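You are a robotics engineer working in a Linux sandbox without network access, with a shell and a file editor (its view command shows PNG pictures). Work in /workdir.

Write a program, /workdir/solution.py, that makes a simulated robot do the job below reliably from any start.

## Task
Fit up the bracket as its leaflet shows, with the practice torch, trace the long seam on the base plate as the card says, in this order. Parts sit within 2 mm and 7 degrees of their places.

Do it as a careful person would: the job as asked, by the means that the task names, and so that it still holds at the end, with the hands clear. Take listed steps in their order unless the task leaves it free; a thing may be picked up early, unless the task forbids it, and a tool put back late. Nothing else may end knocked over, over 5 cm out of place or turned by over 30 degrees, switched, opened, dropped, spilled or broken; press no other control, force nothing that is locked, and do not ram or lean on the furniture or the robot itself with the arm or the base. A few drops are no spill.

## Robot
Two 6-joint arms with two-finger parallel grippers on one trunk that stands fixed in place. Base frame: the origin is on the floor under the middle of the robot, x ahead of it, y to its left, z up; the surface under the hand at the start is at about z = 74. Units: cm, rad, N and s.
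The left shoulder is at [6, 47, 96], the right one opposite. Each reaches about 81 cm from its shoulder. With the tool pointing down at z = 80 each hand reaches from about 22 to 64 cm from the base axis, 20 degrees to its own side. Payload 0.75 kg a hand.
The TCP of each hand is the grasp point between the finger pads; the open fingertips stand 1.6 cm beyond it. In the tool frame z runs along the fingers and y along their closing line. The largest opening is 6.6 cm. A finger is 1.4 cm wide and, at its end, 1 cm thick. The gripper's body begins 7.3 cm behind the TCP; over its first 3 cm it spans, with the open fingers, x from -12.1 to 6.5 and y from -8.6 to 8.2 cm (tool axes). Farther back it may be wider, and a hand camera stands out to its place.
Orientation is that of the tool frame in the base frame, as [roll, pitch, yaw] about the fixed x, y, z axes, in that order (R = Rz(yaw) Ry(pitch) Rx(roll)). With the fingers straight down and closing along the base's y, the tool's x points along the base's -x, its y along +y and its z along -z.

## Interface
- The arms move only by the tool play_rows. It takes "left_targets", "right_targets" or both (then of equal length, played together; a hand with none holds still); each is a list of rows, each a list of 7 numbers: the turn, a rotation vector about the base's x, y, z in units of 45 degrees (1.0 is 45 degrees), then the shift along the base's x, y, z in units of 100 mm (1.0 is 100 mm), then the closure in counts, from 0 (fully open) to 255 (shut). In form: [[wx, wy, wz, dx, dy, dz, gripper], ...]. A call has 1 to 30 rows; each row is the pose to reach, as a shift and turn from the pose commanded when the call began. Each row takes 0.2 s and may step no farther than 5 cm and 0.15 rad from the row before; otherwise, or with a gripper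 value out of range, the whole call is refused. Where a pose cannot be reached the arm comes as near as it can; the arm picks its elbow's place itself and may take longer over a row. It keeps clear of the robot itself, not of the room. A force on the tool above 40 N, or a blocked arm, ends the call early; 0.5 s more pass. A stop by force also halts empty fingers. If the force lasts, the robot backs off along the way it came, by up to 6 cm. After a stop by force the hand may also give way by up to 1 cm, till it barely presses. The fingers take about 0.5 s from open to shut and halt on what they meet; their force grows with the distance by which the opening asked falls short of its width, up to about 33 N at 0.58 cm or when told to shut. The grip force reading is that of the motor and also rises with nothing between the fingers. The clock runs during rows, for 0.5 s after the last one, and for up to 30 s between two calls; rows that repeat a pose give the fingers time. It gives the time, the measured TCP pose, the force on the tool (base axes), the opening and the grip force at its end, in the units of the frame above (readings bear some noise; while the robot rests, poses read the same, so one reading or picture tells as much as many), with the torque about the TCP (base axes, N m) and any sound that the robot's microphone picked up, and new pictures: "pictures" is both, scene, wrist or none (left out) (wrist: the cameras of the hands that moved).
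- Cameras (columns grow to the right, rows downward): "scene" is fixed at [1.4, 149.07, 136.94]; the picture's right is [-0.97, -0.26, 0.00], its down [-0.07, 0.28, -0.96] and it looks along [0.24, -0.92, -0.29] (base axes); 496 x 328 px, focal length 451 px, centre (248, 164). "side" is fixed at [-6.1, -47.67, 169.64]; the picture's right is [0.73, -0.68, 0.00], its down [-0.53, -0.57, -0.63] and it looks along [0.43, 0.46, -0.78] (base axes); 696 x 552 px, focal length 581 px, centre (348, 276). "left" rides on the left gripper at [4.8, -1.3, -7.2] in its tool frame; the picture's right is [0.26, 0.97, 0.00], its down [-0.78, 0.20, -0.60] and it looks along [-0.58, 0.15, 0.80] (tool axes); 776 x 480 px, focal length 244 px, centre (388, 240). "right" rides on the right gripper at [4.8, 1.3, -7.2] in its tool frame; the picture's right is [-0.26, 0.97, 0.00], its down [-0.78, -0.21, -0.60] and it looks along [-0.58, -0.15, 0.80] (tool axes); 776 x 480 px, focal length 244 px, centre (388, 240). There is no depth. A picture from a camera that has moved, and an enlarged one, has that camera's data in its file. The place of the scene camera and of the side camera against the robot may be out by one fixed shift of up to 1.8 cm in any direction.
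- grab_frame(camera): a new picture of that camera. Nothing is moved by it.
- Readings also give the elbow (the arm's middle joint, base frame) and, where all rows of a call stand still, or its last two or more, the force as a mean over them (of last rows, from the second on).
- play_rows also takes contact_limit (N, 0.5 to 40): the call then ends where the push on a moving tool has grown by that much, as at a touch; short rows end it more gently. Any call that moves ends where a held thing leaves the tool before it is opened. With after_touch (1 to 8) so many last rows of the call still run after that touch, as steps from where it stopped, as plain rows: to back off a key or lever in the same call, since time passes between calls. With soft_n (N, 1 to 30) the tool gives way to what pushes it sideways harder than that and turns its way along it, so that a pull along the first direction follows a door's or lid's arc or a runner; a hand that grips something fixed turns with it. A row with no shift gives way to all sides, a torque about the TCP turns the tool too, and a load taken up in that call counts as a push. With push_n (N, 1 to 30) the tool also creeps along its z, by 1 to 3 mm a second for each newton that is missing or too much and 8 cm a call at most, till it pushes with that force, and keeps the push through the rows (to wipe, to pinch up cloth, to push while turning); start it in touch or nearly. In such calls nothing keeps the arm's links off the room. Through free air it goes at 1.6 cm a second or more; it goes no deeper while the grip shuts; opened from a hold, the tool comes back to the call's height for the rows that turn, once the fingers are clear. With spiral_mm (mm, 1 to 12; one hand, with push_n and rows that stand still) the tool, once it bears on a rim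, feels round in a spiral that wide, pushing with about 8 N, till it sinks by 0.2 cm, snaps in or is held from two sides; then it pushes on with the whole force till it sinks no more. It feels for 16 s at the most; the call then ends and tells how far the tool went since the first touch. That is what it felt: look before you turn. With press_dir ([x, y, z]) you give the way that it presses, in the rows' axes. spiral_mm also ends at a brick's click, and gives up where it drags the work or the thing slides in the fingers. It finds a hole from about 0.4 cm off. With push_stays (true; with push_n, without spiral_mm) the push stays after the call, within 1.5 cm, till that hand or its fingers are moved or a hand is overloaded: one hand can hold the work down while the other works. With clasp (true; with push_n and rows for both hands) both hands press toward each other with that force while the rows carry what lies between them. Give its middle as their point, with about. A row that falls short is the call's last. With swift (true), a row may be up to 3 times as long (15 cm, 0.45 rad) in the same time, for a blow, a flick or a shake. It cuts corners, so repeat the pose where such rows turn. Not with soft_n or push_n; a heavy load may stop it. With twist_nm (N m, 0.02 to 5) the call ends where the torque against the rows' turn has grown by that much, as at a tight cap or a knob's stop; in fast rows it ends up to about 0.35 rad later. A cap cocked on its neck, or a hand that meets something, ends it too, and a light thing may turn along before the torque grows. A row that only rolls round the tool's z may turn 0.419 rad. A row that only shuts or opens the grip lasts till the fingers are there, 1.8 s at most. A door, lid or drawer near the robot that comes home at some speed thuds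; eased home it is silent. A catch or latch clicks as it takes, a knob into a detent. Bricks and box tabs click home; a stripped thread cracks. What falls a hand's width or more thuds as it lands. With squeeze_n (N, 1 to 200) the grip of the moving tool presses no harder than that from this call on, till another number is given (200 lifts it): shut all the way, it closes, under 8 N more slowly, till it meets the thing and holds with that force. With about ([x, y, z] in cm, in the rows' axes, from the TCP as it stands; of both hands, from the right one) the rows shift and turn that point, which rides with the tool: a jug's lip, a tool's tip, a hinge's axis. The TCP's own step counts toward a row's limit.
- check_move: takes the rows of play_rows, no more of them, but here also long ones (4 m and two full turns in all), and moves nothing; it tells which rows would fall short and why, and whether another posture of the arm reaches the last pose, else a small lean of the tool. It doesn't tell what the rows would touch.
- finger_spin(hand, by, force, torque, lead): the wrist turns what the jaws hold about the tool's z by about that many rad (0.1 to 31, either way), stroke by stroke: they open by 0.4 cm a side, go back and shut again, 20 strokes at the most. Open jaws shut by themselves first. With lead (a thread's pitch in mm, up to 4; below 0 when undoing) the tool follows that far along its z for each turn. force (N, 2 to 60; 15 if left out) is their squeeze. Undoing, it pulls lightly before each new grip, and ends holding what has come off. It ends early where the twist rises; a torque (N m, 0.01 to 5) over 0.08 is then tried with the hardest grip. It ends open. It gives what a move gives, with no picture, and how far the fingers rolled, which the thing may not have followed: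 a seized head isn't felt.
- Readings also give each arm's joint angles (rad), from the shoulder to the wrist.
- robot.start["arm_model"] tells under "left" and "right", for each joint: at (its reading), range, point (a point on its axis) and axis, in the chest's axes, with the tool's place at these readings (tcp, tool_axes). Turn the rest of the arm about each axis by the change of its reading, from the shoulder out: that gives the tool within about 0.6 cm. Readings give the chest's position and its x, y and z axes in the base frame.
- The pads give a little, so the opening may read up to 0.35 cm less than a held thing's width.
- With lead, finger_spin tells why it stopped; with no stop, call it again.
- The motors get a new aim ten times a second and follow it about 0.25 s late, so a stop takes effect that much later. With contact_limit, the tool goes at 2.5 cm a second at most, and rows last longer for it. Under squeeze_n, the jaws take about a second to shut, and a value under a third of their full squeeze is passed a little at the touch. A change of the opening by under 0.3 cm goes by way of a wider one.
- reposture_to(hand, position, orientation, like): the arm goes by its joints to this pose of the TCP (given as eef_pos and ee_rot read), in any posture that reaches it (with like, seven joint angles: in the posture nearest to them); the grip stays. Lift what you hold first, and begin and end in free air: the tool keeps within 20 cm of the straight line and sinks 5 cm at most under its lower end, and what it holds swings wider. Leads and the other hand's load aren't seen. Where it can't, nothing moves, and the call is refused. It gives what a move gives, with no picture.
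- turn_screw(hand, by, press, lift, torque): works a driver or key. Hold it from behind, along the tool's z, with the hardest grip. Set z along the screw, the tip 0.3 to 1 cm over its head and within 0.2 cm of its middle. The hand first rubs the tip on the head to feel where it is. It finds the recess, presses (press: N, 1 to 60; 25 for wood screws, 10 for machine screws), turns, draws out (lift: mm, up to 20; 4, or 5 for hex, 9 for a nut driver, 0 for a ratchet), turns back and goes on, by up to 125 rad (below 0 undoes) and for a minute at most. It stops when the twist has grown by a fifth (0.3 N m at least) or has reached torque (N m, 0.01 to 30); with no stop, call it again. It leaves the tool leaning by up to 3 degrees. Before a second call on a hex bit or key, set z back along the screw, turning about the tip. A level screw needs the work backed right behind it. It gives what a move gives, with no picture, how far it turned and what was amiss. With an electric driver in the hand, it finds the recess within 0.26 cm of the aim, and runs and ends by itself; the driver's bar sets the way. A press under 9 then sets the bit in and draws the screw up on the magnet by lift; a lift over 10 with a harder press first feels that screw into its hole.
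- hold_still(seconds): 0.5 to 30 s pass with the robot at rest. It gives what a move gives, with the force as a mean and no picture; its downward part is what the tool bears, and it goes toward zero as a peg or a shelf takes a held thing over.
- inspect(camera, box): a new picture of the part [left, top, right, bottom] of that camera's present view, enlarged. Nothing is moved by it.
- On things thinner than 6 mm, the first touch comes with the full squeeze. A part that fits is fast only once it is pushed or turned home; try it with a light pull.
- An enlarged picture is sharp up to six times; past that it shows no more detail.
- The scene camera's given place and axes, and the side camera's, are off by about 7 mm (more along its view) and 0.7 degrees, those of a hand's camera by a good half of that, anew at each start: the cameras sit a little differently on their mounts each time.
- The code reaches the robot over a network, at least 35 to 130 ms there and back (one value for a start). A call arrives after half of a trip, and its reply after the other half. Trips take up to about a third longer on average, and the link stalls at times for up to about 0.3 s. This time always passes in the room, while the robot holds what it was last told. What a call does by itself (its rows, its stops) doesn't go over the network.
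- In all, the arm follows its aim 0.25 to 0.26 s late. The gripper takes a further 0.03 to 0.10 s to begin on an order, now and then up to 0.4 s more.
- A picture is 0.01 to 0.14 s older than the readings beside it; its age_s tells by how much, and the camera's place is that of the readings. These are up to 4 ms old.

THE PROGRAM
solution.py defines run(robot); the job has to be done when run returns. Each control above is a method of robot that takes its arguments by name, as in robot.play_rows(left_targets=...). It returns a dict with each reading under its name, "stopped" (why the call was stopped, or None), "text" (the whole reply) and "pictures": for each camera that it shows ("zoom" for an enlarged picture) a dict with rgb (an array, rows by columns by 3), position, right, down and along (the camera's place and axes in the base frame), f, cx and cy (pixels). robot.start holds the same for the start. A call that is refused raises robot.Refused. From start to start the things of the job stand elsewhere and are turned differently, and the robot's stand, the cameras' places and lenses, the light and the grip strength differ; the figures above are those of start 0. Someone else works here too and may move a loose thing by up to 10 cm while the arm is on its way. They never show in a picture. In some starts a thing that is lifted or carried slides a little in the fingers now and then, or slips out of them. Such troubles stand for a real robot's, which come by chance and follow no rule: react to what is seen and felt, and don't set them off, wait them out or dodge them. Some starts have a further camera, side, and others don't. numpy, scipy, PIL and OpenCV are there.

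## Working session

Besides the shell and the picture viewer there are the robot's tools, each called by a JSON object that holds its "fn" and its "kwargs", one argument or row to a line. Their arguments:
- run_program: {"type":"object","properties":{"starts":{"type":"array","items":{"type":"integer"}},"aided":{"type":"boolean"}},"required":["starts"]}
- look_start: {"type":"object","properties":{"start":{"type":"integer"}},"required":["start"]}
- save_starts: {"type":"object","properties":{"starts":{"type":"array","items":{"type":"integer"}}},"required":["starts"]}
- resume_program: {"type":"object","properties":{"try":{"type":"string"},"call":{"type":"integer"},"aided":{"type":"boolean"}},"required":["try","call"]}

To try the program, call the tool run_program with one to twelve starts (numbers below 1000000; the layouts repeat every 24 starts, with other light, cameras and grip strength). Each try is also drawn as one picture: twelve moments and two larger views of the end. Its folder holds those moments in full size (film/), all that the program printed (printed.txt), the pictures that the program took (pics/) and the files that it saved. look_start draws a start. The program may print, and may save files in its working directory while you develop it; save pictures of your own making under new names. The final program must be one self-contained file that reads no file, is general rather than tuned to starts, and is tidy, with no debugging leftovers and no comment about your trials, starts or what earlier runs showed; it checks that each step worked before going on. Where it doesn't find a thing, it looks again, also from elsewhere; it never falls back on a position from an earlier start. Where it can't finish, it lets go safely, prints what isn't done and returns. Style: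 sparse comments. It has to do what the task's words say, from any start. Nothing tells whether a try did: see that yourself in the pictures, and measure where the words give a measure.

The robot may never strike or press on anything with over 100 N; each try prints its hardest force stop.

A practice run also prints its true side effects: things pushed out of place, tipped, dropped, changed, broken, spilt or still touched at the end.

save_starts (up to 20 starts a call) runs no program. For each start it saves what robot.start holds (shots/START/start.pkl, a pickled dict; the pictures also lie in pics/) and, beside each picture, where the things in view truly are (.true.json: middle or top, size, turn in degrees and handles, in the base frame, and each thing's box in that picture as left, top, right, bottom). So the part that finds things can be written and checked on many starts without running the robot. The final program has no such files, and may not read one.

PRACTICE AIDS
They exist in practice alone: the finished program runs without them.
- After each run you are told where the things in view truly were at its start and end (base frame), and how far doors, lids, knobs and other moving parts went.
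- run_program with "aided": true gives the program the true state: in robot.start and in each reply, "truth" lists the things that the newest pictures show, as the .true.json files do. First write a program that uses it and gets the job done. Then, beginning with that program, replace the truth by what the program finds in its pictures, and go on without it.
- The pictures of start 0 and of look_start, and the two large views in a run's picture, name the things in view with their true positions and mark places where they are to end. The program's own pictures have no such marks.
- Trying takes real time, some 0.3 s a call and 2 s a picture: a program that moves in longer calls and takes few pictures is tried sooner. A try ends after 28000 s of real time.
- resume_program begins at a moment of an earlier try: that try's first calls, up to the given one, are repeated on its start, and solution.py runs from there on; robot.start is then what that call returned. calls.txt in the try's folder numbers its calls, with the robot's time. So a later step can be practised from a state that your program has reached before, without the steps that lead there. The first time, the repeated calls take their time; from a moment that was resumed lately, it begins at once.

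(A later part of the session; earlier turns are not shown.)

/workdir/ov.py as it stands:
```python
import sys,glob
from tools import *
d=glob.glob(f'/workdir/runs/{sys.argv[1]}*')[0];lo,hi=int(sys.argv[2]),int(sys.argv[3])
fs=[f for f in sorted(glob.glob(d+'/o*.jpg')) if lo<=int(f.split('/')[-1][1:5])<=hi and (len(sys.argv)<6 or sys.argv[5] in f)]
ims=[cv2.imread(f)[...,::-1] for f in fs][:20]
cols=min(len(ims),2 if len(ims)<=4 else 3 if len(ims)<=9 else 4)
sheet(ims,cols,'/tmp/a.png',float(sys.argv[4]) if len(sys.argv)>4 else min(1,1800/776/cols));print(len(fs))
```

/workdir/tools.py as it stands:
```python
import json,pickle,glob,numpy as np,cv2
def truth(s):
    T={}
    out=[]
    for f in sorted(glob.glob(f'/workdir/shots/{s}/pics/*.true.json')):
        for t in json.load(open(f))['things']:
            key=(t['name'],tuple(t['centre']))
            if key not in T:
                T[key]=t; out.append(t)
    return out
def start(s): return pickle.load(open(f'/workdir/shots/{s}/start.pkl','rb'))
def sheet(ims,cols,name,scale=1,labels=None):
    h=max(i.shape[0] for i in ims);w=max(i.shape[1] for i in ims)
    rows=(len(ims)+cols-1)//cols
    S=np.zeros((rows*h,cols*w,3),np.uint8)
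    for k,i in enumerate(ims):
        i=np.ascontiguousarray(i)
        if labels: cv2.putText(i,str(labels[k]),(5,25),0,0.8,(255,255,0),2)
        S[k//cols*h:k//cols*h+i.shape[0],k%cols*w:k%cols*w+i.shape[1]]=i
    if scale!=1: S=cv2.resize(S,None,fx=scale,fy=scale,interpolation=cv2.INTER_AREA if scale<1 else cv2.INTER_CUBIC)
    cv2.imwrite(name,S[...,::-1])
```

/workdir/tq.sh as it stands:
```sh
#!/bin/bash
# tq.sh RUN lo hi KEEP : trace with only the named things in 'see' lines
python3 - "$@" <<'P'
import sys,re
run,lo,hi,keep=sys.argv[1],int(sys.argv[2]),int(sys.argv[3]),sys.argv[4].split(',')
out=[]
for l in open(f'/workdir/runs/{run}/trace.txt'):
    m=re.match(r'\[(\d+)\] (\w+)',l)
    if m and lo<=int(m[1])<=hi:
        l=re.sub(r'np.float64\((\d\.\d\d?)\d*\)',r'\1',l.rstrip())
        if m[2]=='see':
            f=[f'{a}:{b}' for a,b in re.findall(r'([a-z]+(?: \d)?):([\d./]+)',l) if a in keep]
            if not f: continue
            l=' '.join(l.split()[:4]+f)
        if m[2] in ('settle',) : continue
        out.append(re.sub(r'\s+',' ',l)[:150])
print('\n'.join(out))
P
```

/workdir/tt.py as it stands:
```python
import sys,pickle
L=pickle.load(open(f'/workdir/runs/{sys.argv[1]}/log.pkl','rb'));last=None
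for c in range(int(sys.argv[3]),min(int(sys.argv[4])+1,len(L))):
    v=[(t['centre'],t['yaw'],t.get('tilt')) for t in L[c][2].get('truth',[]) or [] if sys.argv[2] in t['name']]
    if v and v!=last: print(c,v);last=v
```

```bash
cd /workdir; sed -i 's/elif k==.TROUBLE.: t=f.!{c} .+t\[:75\]/elif k=="TROUBLE": t=f"!{c} "+re.sub(r"the | is not.*|[\\x27()]","",t)[:60]/' sm.py; python3 sm.py 039_start115; ./tq.sh 039_start115 555 790 web | grep -E 'STEP|TROUBLE|hunt|tip|misses|bead|SOUND|STOP|seated|down|plan|missing' | cut -c1-130; python3 tt.py 039_start115 web 360 1034
```

```text
start115 misstorch |48 base STOP !63 Lostbase |81 base STOP !96 Lostbase |113 base STOP !131 Lostbase |147 pin 0 snap |185 pin 1 !192 Lostpin 1 misspin1 |257 pin 1 passR snap |362 web |404 gusset passR |515 end passR |580 seam tip0.33 bead1.0/0.0 !661 Troublebead has gaps |670 seam tip0.51 tip0.33 |752 pin 1 |772 seam !777 Losttorch misstorch |800 seam slid tip0.34 bead1.0/0.0 !878 Troublebead has gaps |890 seam tip0.45 slid |947 web !955 Lostweb |969 web ... to move web |1032 web !1032 Troubleno way to move web cpu494
[573] down [-0.07 0.04 0.01] 0.01498603653635179 [-3.4 -2.2 3.4]
[580] hunt web ['web'] [0.45 0.52] [0. 0.04 1. ]
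[580] hunt web ['web'] None [0. 0.04 1. ] (1.3s)
[580] hunt gusset ['gusset'] [0.95 0.75] [-0. -0. 1.]
[580] hunt end ['end'] [0.89 0.87] [-0. 0.01 1. ]
[580] seated [-0. 0.01 -0. 0. 0.04 0. ]
[580] STEP seam
[580] plan torch 1.7 pick right w3.5 c1.1 z[-0.97 0.26 0. ] p[0.62 1.83 0. ] (3.4s)
[594] plan torch 0.2 finish right w3.6 cinf z[-0.98 0.21 0. ] p[0.61 1.94 0.01] (2.5s)
[603] tip [-3.74 -2.62 3.78]
[605] tip [-4.27 -0.37 1.88]
[607] tip [-4.66 0.6 1.1 ]
[611] tip [-4.93 1.08 0.43]
[614] tip [-1.94 1.25 0.56]
[617] tip [1.56 1.16 0.5 ]
[620] tip [4.95 1.1 0.46]
[622] tip [6.2 1.07 0.48]
[623] misses [0.3 0.28 0.27 0.3 0.33]
[624] hunt web ['web'] [0.59] [-0. 0.02 1. ]
[624] hunt web ['web'] None [-0. 0.02 1. ]
[624] hunt gusset ['gusset'] [0.85] [-0. 0.01 1. ]
[624] hunt end ['end'] [0.91] [-0. 0. 1.]
[655] hunt web ['web'] [0.59 0.56] [-0. 0.02 1. ]
[655] hunt web ['web'] None [-0. 0.02 1. ]
[655] missing [] []
[661] bead 1.0 0.0
[661] TROUBLE Trouble('the bead has gaps')
[670] hunt web ['web'] [0.59 0.55] [-0. 0.02 1. ]
[670] hunt web ['web'] None [-0. 0.02 1. ]
[670] missing [] []
[670] STEP seam
[670] plan torch 1.6 pick right w3.5 c1.1 z[-0.97 0.26 0. ] p[0.62 1.83 0. ] (2.5s)
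[681] plan torch 0.1 finish right w3.6 cinf z[-0.97 0.25 0. ] p[0.15 1.96 0. ] (2.1s)
[688] tip [-3.85 -2.61 3.95]
[690] tip [-4.21 -0.42 1.82]
[692] tip [-4.68 0.47 1.07]
[699] tip [-4.9 1.08 0.44]
[702] tip [-1.99 0.99 0.66]
[705] tip [1.48 1.17 0.42]
[708] tip [4.97 1.11 0.5 ]
[710] tip [6.15 0.95 0.5 ]
[711] misses [0.3 0.51 0.21 0.31 0.45]
[714] tip [-3.31 -1.37 3.03]
[716] tip [-4.16 -0.15 1.77]
[718] tip [-4.59 0.55 1.07]
[724] tip [-4.97 1.18 0.49]
[727] tip [-1.87 1.28 0.47]
[730] tip [1.58 1.15 0.46]
[733] tip [5.01 1.07 0.49]
[735] tip [6.25 1.14 0.54]
[736] misses [0.26 0.18 0.25 0.33 0.32]
[737] hunt web ['web'] [0.58] [-0.01 0.01 1. ]
[737] hunt web ['web'] None [-0.01 0.01 1. ]
[737] hunt gusset ['gusset'] [0.74] [-0. 0.01 1. ]
[737] hunt end ['end'] [0.93] [-0. 0. 1.]
[752] STEP pin 1
[772] STEP seam
[772] plan torch 1.5 pick right w3.5 c1.1 z[-0.97 0.26 0. ] p[0.62 1.83 0. ] (2.3s)
[777] TROUBLE Lost('the torch is not where it was')
[789] hunt web ['web'] [0.58 0.54] [-0. 0.01 1. ]
[789] hunt web ['web'] None [-0. 0.01 1. ]
360 [([30.0, 0.3, 77.3], -90.0, 0)]
373 [([29.9, 0.4, 77.3], -90.0, 1)]
374 [([30.0, 0.4, 80.3], -90.0, 1)]
377 [([46.3, -8.5, 88.3], -91.0, 2)]
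378 [([53.2, -13.5, 83.5], -90.0, 0)]
384 [([53.1, -13.6, 82.3], -90.0, 2)]
385 [([53.1, -13.7, 81.4], -90.0, 2)]
388 [([53.5, -13.6, 81.7], -90.0, 2)]
389 [([53.4, -13.7, 81.6], -90.0, 1)]
390 [([53.3, -13.6, 81.6], -90.0, 2)]
391 [([53.4, -13.7, 81.6], -90.0, 1)]
392 [([53.3, -13.7, 81.2], -90.0, 1)]
393 [([53.4, -13.7, 81.1], -90.0, 1)]
394 [([53.3, -13.7, 80.8], -90.0, 1)]
395 [([53.4, -13.6, 80.8], -90.0, 2)]
398 [([53.4, -13.5, 80.7], -90.0, 2)]
399 [([53.4, -13.4, 80.7], -90.0, 0)]
461 [([53.3, -13.4, 80.7], -90.0, 0)]
471 [([53.3, -13.3, 80.7], -90.0, 0)]
612 [([53.3, -13.3, 80.7], -91.0, 0)]
978 [([53.3, -13.3, 80.7], -90.0, 2)]
979 [([53.3, -13.3, 80.7], -89.0, 2)]
980 [([54.3, -13.3, 80.6], -90.0, 15)]
981 [([57.9, -13.2, 75.2], -90.0, 106)]
```

```bash
cd /workdir; ./tq.sh 039_start115 362 404 web,base | cut -c1-130; python3 ov.py 039_start115 380 404
```

```text
[362] see left x3.4 base:0.85/0.02
[362] see right x2.2 base:0.88/0.03
[362] seated [-0.01 0.02 -0. -0.07 -0.07 0.15]
[362] STEP web
[362] plan web 1.5 pick right w0.5 c1.4 z[-0.5 0. -0.87] p[1.31 0. 5.17] (1.7s)
[363] grip right 2.1 -> 2.07 F[-0.8 -0.8 -0.5]
[365] travel left [ 33.56 40.02 110.05] tilt 20 q[-0.25 -0.45 1.9 0. 1.35 0. ]
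[367] travel right [29.42 -3.26 83.25] tilt 30 q[0.93 0.47 1.8 0.67 0.55 2.02]
[368] see right x1.4 web:0.79/0.10
[369] slide right miss [-0.07 0.09 0.18] F[ 1.2 -0.4 -1.3]
[370] see right x1.4 web:0.80/0.03
[371] slide right miss [ 0.11 -0.24 -0.27] F[-1.4 -1.3 -0.9]
[373] grip right 0.0 -> 0.52 F[-0.6 -1.2 -0.4]
[374] slide right miss [ 0.08 0.01 -0.05] F[ 0.6 0.3 -3.3]
[375] see right x1.0 web:0.85/0.28
[376] hunt web ['web'] [0.9] [ 0.5 -0.01 -0.87]
[376] plan web 0.1 finish right w0.5 cinf z[-0.5 -0.01 -0.87] p[1.25 0.05 5.55]
[378] travel right [ 52.85 -15.14 85.91] tilt 30 q[0.42 0.74 1.19 0.58 1.07 1.76]
[380] watch left dist 21
[381] see right x1.0 web:0.87/0.07 base:0.92/0.02
[383] see right x1.0 web:0.89/0.09 base:0.91/0.00
[383] see left x1.7 web:0.50/0.06 base:0.87/0.05
[384] slide right miss [-0.12 0. 0.18] F[ 0.9 0.3 -1.8]
[385] slide right miss [-0.14 -0.13 -0.17] F[-1.3 -1. -4.9]
[387] see right x1.1 web:0.90/0.05 base:0.87/0.01
[387] see left x1.7 web:0.67/0.16 base:0.86/0.02
[391] over [0.08 0.01 0.3 ]
[393] slide right miss [ 0.12 -0. 0.19] F[ 1.9 1.1 -2.1]
[393] sink 0 0.38 [ 1.9 1.1 -2.1]
[394] slide right miss [-0.01 -0.04 0.11] F[ 2.4 -0.1 -0.6]
[394] sink 0 0.14 [ 2.4 -0.1 -0.6]
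[395] slide right miss [0.08 0.1 0.25] F[-4. -1.5 -1.7]
[395] sink 0 0.05 [-4. -1.5 -1.7]
[397] see right x1.1 web:0.89/0.05 base:0.91/0.01
[397] see left x1.7 web:0.42/0.04 base:0.84/0.04
[397] hunt web ['web'] None [ 0.52 -0.01 -0.85] (6.3s)
[397] hunted web {'right': 0.88, 'left': 0.41} None
[397] down [-0.07 0.12 0.06] 0.08294099911460578 [-4. -1.5 -1.7]
[399] grip right 2.1 -> 2.1 F[-2.5 -1.9 -0.3]
[400] slide right miss [ 0.16 -0.02 0.13] F[2.2 0.3 0.4]
[402] see left x1.7 web:0.51/0.19 base:0.85/0.02
[402] see right x1.4 web:0.83/0.05 base:0.91/0.05
[404] see left x2.0 web:0.45/0.00 base:0.86/0.00
[404] see right x1.7 web:0.75/0.02 base:0.82/0.02
[404] hunt web ['web'] [0.55 0.81] [-0. -0. 1.]
[404] hunt web ['web'] None [-0. -0. 1.] (1.4s)
[404] seated [ 0. -0. -0. -0.26 0.11 0.07]
[404] STEP gusset
[404] plan gusset 4.9 pick left w0.5 c1.1 z[-0. 0. -1.] p[1.05 0. 4.45] (3.8s)
11
```

View /tmp/a.png

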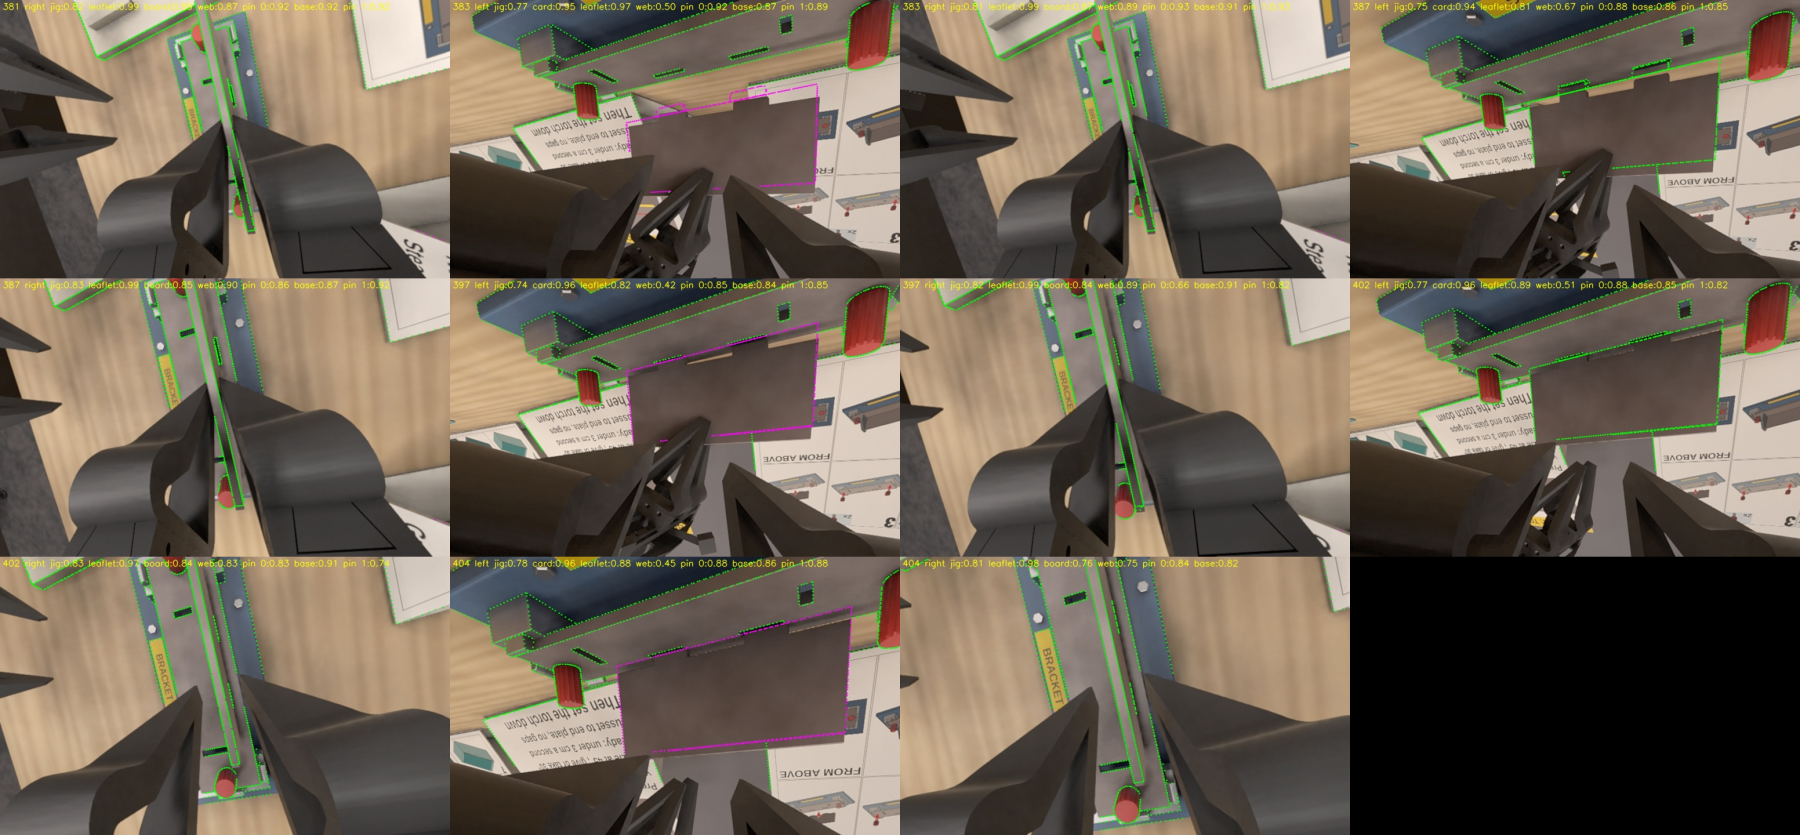

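```bash
cd /workdir; sed -n '/^def edges_in_view/,/^class Clues/p' src/e_vision.py; cat src/d_belief.py
```

```text
def edges_in_view(picture, shape, T, blockers, most=350):
    marks = shape.marks
    view = unit(inv(T)[:3, 3] - marks[:, :3])
    a, b = (marks[:, 6:9] * view).sum(1), (marks[:, 9:12] * view).sum(1)
    rim = (a > 0) != (b > 0)
    keep = np.where(marks[:, 12] > 0, rim, np.maximum(a, b) > 0.1) & picture.shows(apply(T, marks[:, :3]))
    marks = np.c_[marks, rim][keep]
    length = norm(picture.pixels(apply(T, marks[:, :3] + marks[:, 3:6] * shape.pitch))
                  - picture.pixels(apply(T, marks[:, :3])), axis=1)
    spacing = max(3, length.sum() / most)
    marks = marks[np.diff(np.cumsum(np.r_[spacing / 2, length]) // spacing) > 0]
    for blocker in [(shape, T, -0.015)] + blockers:
        marks = marks[~hidden(apply(T, marks[:, :3]), *blocker)]
    return marks


def project_edges(picture, marks, T):
    """Pixels of edge points, the edges' outward normals, their depths, and how a twist moves them along those."""
    points = apply(T, marks[:, :3])
    uv = picture.pixels(points)
    along = unit(picture.pixels(points + 0.01 * marks[:, 3:6] @ T[:3, :3].T) - uv)
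    across = along[:, ::-1] * [1, -1]
    pull = np.c_[across, -(across * points[:, :2]).sum(1) / points[:, 2]] * picture.f / points[:, 2:] @ T[:3, :3]
    side = np.where((pull * (marks[:, 6:9] + marks[:, 9:12])).sum(1) < 0, -1, 1)[:, None]
    return uv, across * side, points[:, 2], np.hstack([np.cross(marks[:, :3], pull), pull]) * side


def edge_peaks(picture, marks, uv, across, scale, reach):
    """How edge-like the picture is at steps across each edge, and the peaks' exact offsets."""
    steps = np.arange(-reach - 2, reach + 3)
    along = across[:, ::-1] * [1, -1]
    profile = 0
    for k in (-2, -1, 0, 1, 2):
        at = (uv + along * k * (0.4 + 0.6 * scale))[:, None] + steps[:, None] * scale * across[:, None]
        profile = profile + cv2.remap(picture.blurred(scale), at.astype('f4'), None, cv2.INTER_LINEAR,
                                      borderMode=cv2.BORDER_REPLICATE) / 5
    rise = profile[:, 2:] - profile[:, :-2]
    height = norm(rise, axis=-1)
    contrast = norm(rise / (profile[:, 1:-1] + 30), axis=-1)
    strength = contrast ** 2 / (contrast ** 2 + 0.06 ** 2)
    for tint in np.unique(marks[:, 14]):
        rows = (marks[:, 14] == tint) & (marks[:, 15] > 0)
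        if tint and rows.any():
            paint = cv2.blur(tint_of(profile[rows], tint), (3, 1))
            paint = np.pad(paint, ((0, 0), (2, 2)), 'edge')
            drop = ramp(paint[:, :-6] - paint[:, 6:], 0, 0.6)
            strength[rows] *= 0.35 + 0.65 * drop if tint in (RED, TEAL, BLUE) else 0.7 + 0.3 * drop
    before, mid, after = height[:, :-2], height[:, 1:-1], height[:, 2:]
    peak = (mid >= before) & (mid > after)
    exact = (before - after) / np.minimum(2 * (before + after - 2 * mid), -1e-6)
    return strength[:, 1:-1] * peak, (steps[2:-2] + exact * peak) * scale


def spread_of(peaks, width):
    radius = int(2.5 * width) + 1
    padded = np.pad(peaks, ((0, 0), (radius, radius)))
    return np.max([padded[:, radius + k:padded.shape[1] - radius + k] * np.exp(-0.5 * (k / width) ** 2)
                   for k in range(-radius, radius + 1)], 0)


def best_twist(peaks, slopes, mean, cov, rng, count=1200):
    """Annealed search, within the prior, for the twists that lay most edge points on edges."""
    values, vectors = np.linalg.eigh(cov)
    root = vectors * np.sqrt(values.clip(1e-14))
    values, vectors = np.linalg.eigh((slopes @ root).T @ (slopes @ root) / len(slopes))
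    values, root = values[-12:].clip(1e-9), root @ vectors[:, -12:]
    gains, offset = (slopes @ root).astype('f4'), (slopes @ mean).astype('f4')
    reach, rows = peaks.shape[1] // 2, np.arange(len(peaks))
    crowd = rng.normal(size=(count * 3, len(values))) * 1.2
    for width in (4, 4, 3, 3, 2.2, 1.6, 1.2, 0.9):
        table = np.pad(spread_of(peaks, width), ((0, 0), (1, 1)), constant_values=0.1)
        table -= 0.6 * cv2.blur(table, (int(width) * 8 + 9, 1))
        at = np.rint(crowd.astype('f4') @ gains.T + offset).astype(int).clip(-reach - 1, reach + 1) + reach + 1
        score = table[rows, at].mean(1) - 0.004 * (crowd ** 2).sum(1)
        elite = crowd[np.argsort(-score)[:40]]
        jitter = rng.normal(size=(count, len(values))) * np.minimum(0.4, 0.35 * width / np.sqrt(values))
        crowd = np.vstack([elite, elite[rng.integers(40, size=count)] + jitter])
    return mean + root @ elite[0]


def fit(belief, picture, shapes, blockers, rng):
    """Lay the shapes' edges on the picture. Gives the share of each that lies on edges, and the filter's update."""
    eye = picture.camera + ' camera'
    step = np.zeros(len(belief.P))
    window, update, shares = None, None, {}
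    for _ in range(7):
        views = {name: belief.relative(name, eye, step) for name in shapes}
        screens = blockers(step)
        seen = {name: edges_in_view(picture, shapes[name], T, [b for n, b in screens if n != name])
                for name, (T, _) in views.items()}
        seen = {name: marks for name, marks in seen.items() if len(marks) >= 10}
        if not seen:
            return {}, None
        parts = [project_edges(picture, marks, views[name][0]) for name, marks in seen.items()]
        marks, H = np.vstack(list(seen.values())), np.vstack([views[name][1] for name in seen])
        uv, across, depth = (np.concatenate([part[k] for part in parts]) for k in range(3))
        slopes = block_diag(*[part[3] for part in parts])
        counts = [len(m) for m in seen.values()]
        cov = H @ belief.P @ H.T
        if window is None:
            window = 3 * np.percentile(np.sqrt(((slopes @ cov) * slopes).sum(1)), 85) + 3
        scale = int(np.clip(np.ceil(window / 30), 1, 8))
        peaks, offsets = edge_peaks(picture, marks, uv, across, scale, int(min(window / scale, 45)) + 3)
        twist = np.zeros(len(H))
        if window > 5:
            mean = -H @ step
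            if update is not None:
                near = slopes.T @ slopes / len(marks) * len(seen) / (window / 3) ** 2
                mean, cov = twist, np.linalg.solve(np.eye(len(H)) + cov @ near, cov)
            some = slice(None, None, len(marks) // 400 + 1)
            twist = best_twist(peaks[some], slopes[some] / scale, mean, (cov + cov.T) / 2, rng)
        noise = np.hypot(0.4 * scale, marks[:, 13] * picture.f / depth)
        independent = np.repeat([min(0.3, 20 / count) for count in counts], counts)
        rows = np.arange(len(marks))
        for slack in (2.5, 2, 1.5, 1.5):
            width = slack * np.maximum(noise, 0.7 * scale)
            votes = peaks * np.exp(-0.5 * ((offsets - (slopes @ twist)[:, None]) / width[:, None]) ** 2)
            best = votes.argmax(1)
            weight = votes[rows, best] * independent / noise ** 2
            info = slopes.T @ (slopes * weight[:, None])
            total = belief.gain(H, info) @ (slopes.T @ (weight * offsets[rows, best]) + info @ H @ step)
            twist = H @ (total - step)
        step, update = total, (total, H, info)
        shares = {name: (v.mean(), len(v)) for name, v in zip(seen, np.split(votes.max(1), np.cumsum(counts)))}
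        moved = abs(slopes @ twist).mean()
        if window <= 5 and moved < 0.3:
            break
        window = max(4 * scale, 0.25 * moved)
    return shares, update


def smoothed(image, width):
    return cv2.GaussianBlur(image.astype('f4'), (0, 0), width)


class Clues:


# ---------------------------------------------------------------- what is known, and how well

class Belief:
    """A Kalman filter over a tree of frames. Each frame's error is a twist in its own axes."""

    def __init__(self):
        self.parent, self.local, self.span, self.values = {}, {}, {}, {}
        self.P = np.zeros((0, 0))

    def saved(self):
        return copy.deepcopy(vars(self))

    def restore(self, state):
        vars(self).update(copy.deepcopy(state))

    def claim(self, name, size):
        if name not in self.span:
            self.span[name] = slice(len(self.P), len(self.P) + size)
            self.P = np.pad(self.P, (0, size))
        span = self.span[name]
        self.P[span] = self.P[:, span] = 0
        return span

    def put(self, name, parent, T, turn, shift):
        """Start a frame afresh; its spreads are given along the parent's axes."""
        self.claim(name, 6)
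        self.parent[name], self.local[name] = parent, T
        self.loosen(name, turn, shift, pose(R=T[:3, :3].T))

    def fix(self, name, parent, T):
        self.parent[name], self.local[name] = parent, T

    def unknowns(self, name, size):
        span = self.claim(name, size)
        self.P[span, span], self.values[name] = np.eye(size), np.zeros(size)

    def rewrite(self, name, J):
        """The frame's error becomes J times the present errors."""
        span, rows = self.span[name], J @ self.P
        self.P[span], self.P[:, span] = rows, rows.T
        self.P[span, span] = rows @ J.T

    def attach(self, name, parent):
        T, J = self.relative(name, parent)
        self.rewrite(name, J)
        self.fix(name, parent, T)

    def loosen(self, name, turn, shift, about=np.eye(4)):
        A = adjoint(about) * np.r_[np.broadcast_to(turn, 3), np.broadcast_to(shift, 3)]
        self.P[self.span[name], self.span[name]] += A @ A.T

    def frame(self, name, step=None):
        """The pose of a frame, and the base-frame twist that each error gives it."""
        if name is None:
            return np.eye(4), np.zeros((6, len(self.P)))
        T, J = self.frame(self.parent[name], step)
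        T = T @ self.local[name]
        if name in self.span:
            if step is not None:
                T = T @ nudge(step[self.span[name]])
            J[:, self.span[name]] += adjoint(T)
        return T, J

    def where(self, name, seen_from=None):
        return inv(self.frame(seen_from)[0]) @ self.frame(name)[0]

    def relative(self, name, seen_from, step=None):
        (A, JA), (B, JB) = self.frame(seen_from, step), self.frame(name, step)
        return inv(A) @ B, adjoint(inv(B)) @ (JB - JA)

    def gain(self, H, info):
        PH = self.P @ H.T
        return PH @ np.linalg.solve(np.eye(len(H)) + info @ H @ PH, np.eye(len(H)))

    def accept(self, step, H, info):
        self.P -= self.gain(H, info) @ info @ H @ self.P
        self.P = (self.P + self.P.T) / 2
        for name, span in self.span.items():
            if name in self.values:
                self.values[name] += step[span]
            else:
                self.local[name] = self.local[name] @ nudge(step[span])

    def measure(self, H, miss, spread):
        info = np.diag(np.broadcast_to(spread, len(H)) ** -2.0)
        self.accept(self.gain(H, info) @ info @ miss, H, info)

    def spread(self, name, seen_from, point=(0, 0, 0)):
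        """Covariance of a point of one frame, as seen from another, in the first one's axes."""
        H = (adjoint(pose(-np.asarray(point, float))) @ self.relative(name, seen_from)[1])[3:]
        return H @ self.P @ H.T
```

```bash
cd /workdir; ls; wc -l src/*.py; ls runs | tail -20
```

```text
bead.py
dims.py
drops.py
dv.py
ed.py
errs.py
ex
fr.py
jl.py
mk.py
ov.py
pics
piv.py
runs
s1.py
shots
slips.py
sm.py
solution.py
src
start0
sv.py
t1.py
t2.py
t3.py
t4.py
t5.py
t6.py
t7.py
t8.py
tilt.py
tools.py
tor.py
tq.sh
tr.sh
tt.py
why.py
z.py
   200 src/a_geom.py
   151 src/b_models.py
   124 src/c_arm.py
    93 src/d_belief.py
   281 src/e_vision.py
    53 src/f_body.py
   283 src/g_rig.py
   114 src/h_eyes.py
   103 src/j_grasps.py
   232 src/k_plan.py
   454 src/m_skills.py
   203 src/n_survey.py
   207 src/p_job.py
    39 src/x_base.py
   132 src/y_dev.py
  2669 total
035_start110
035_start112
035_start113
035_start114
035_start115
035_start117
035_start118
035_start119
035_start120
035_start121
036_start115
036_start118
037_start105
037_start115
038_start116
038_start118
039_start114
039_start115
039_start116
039_start119
```

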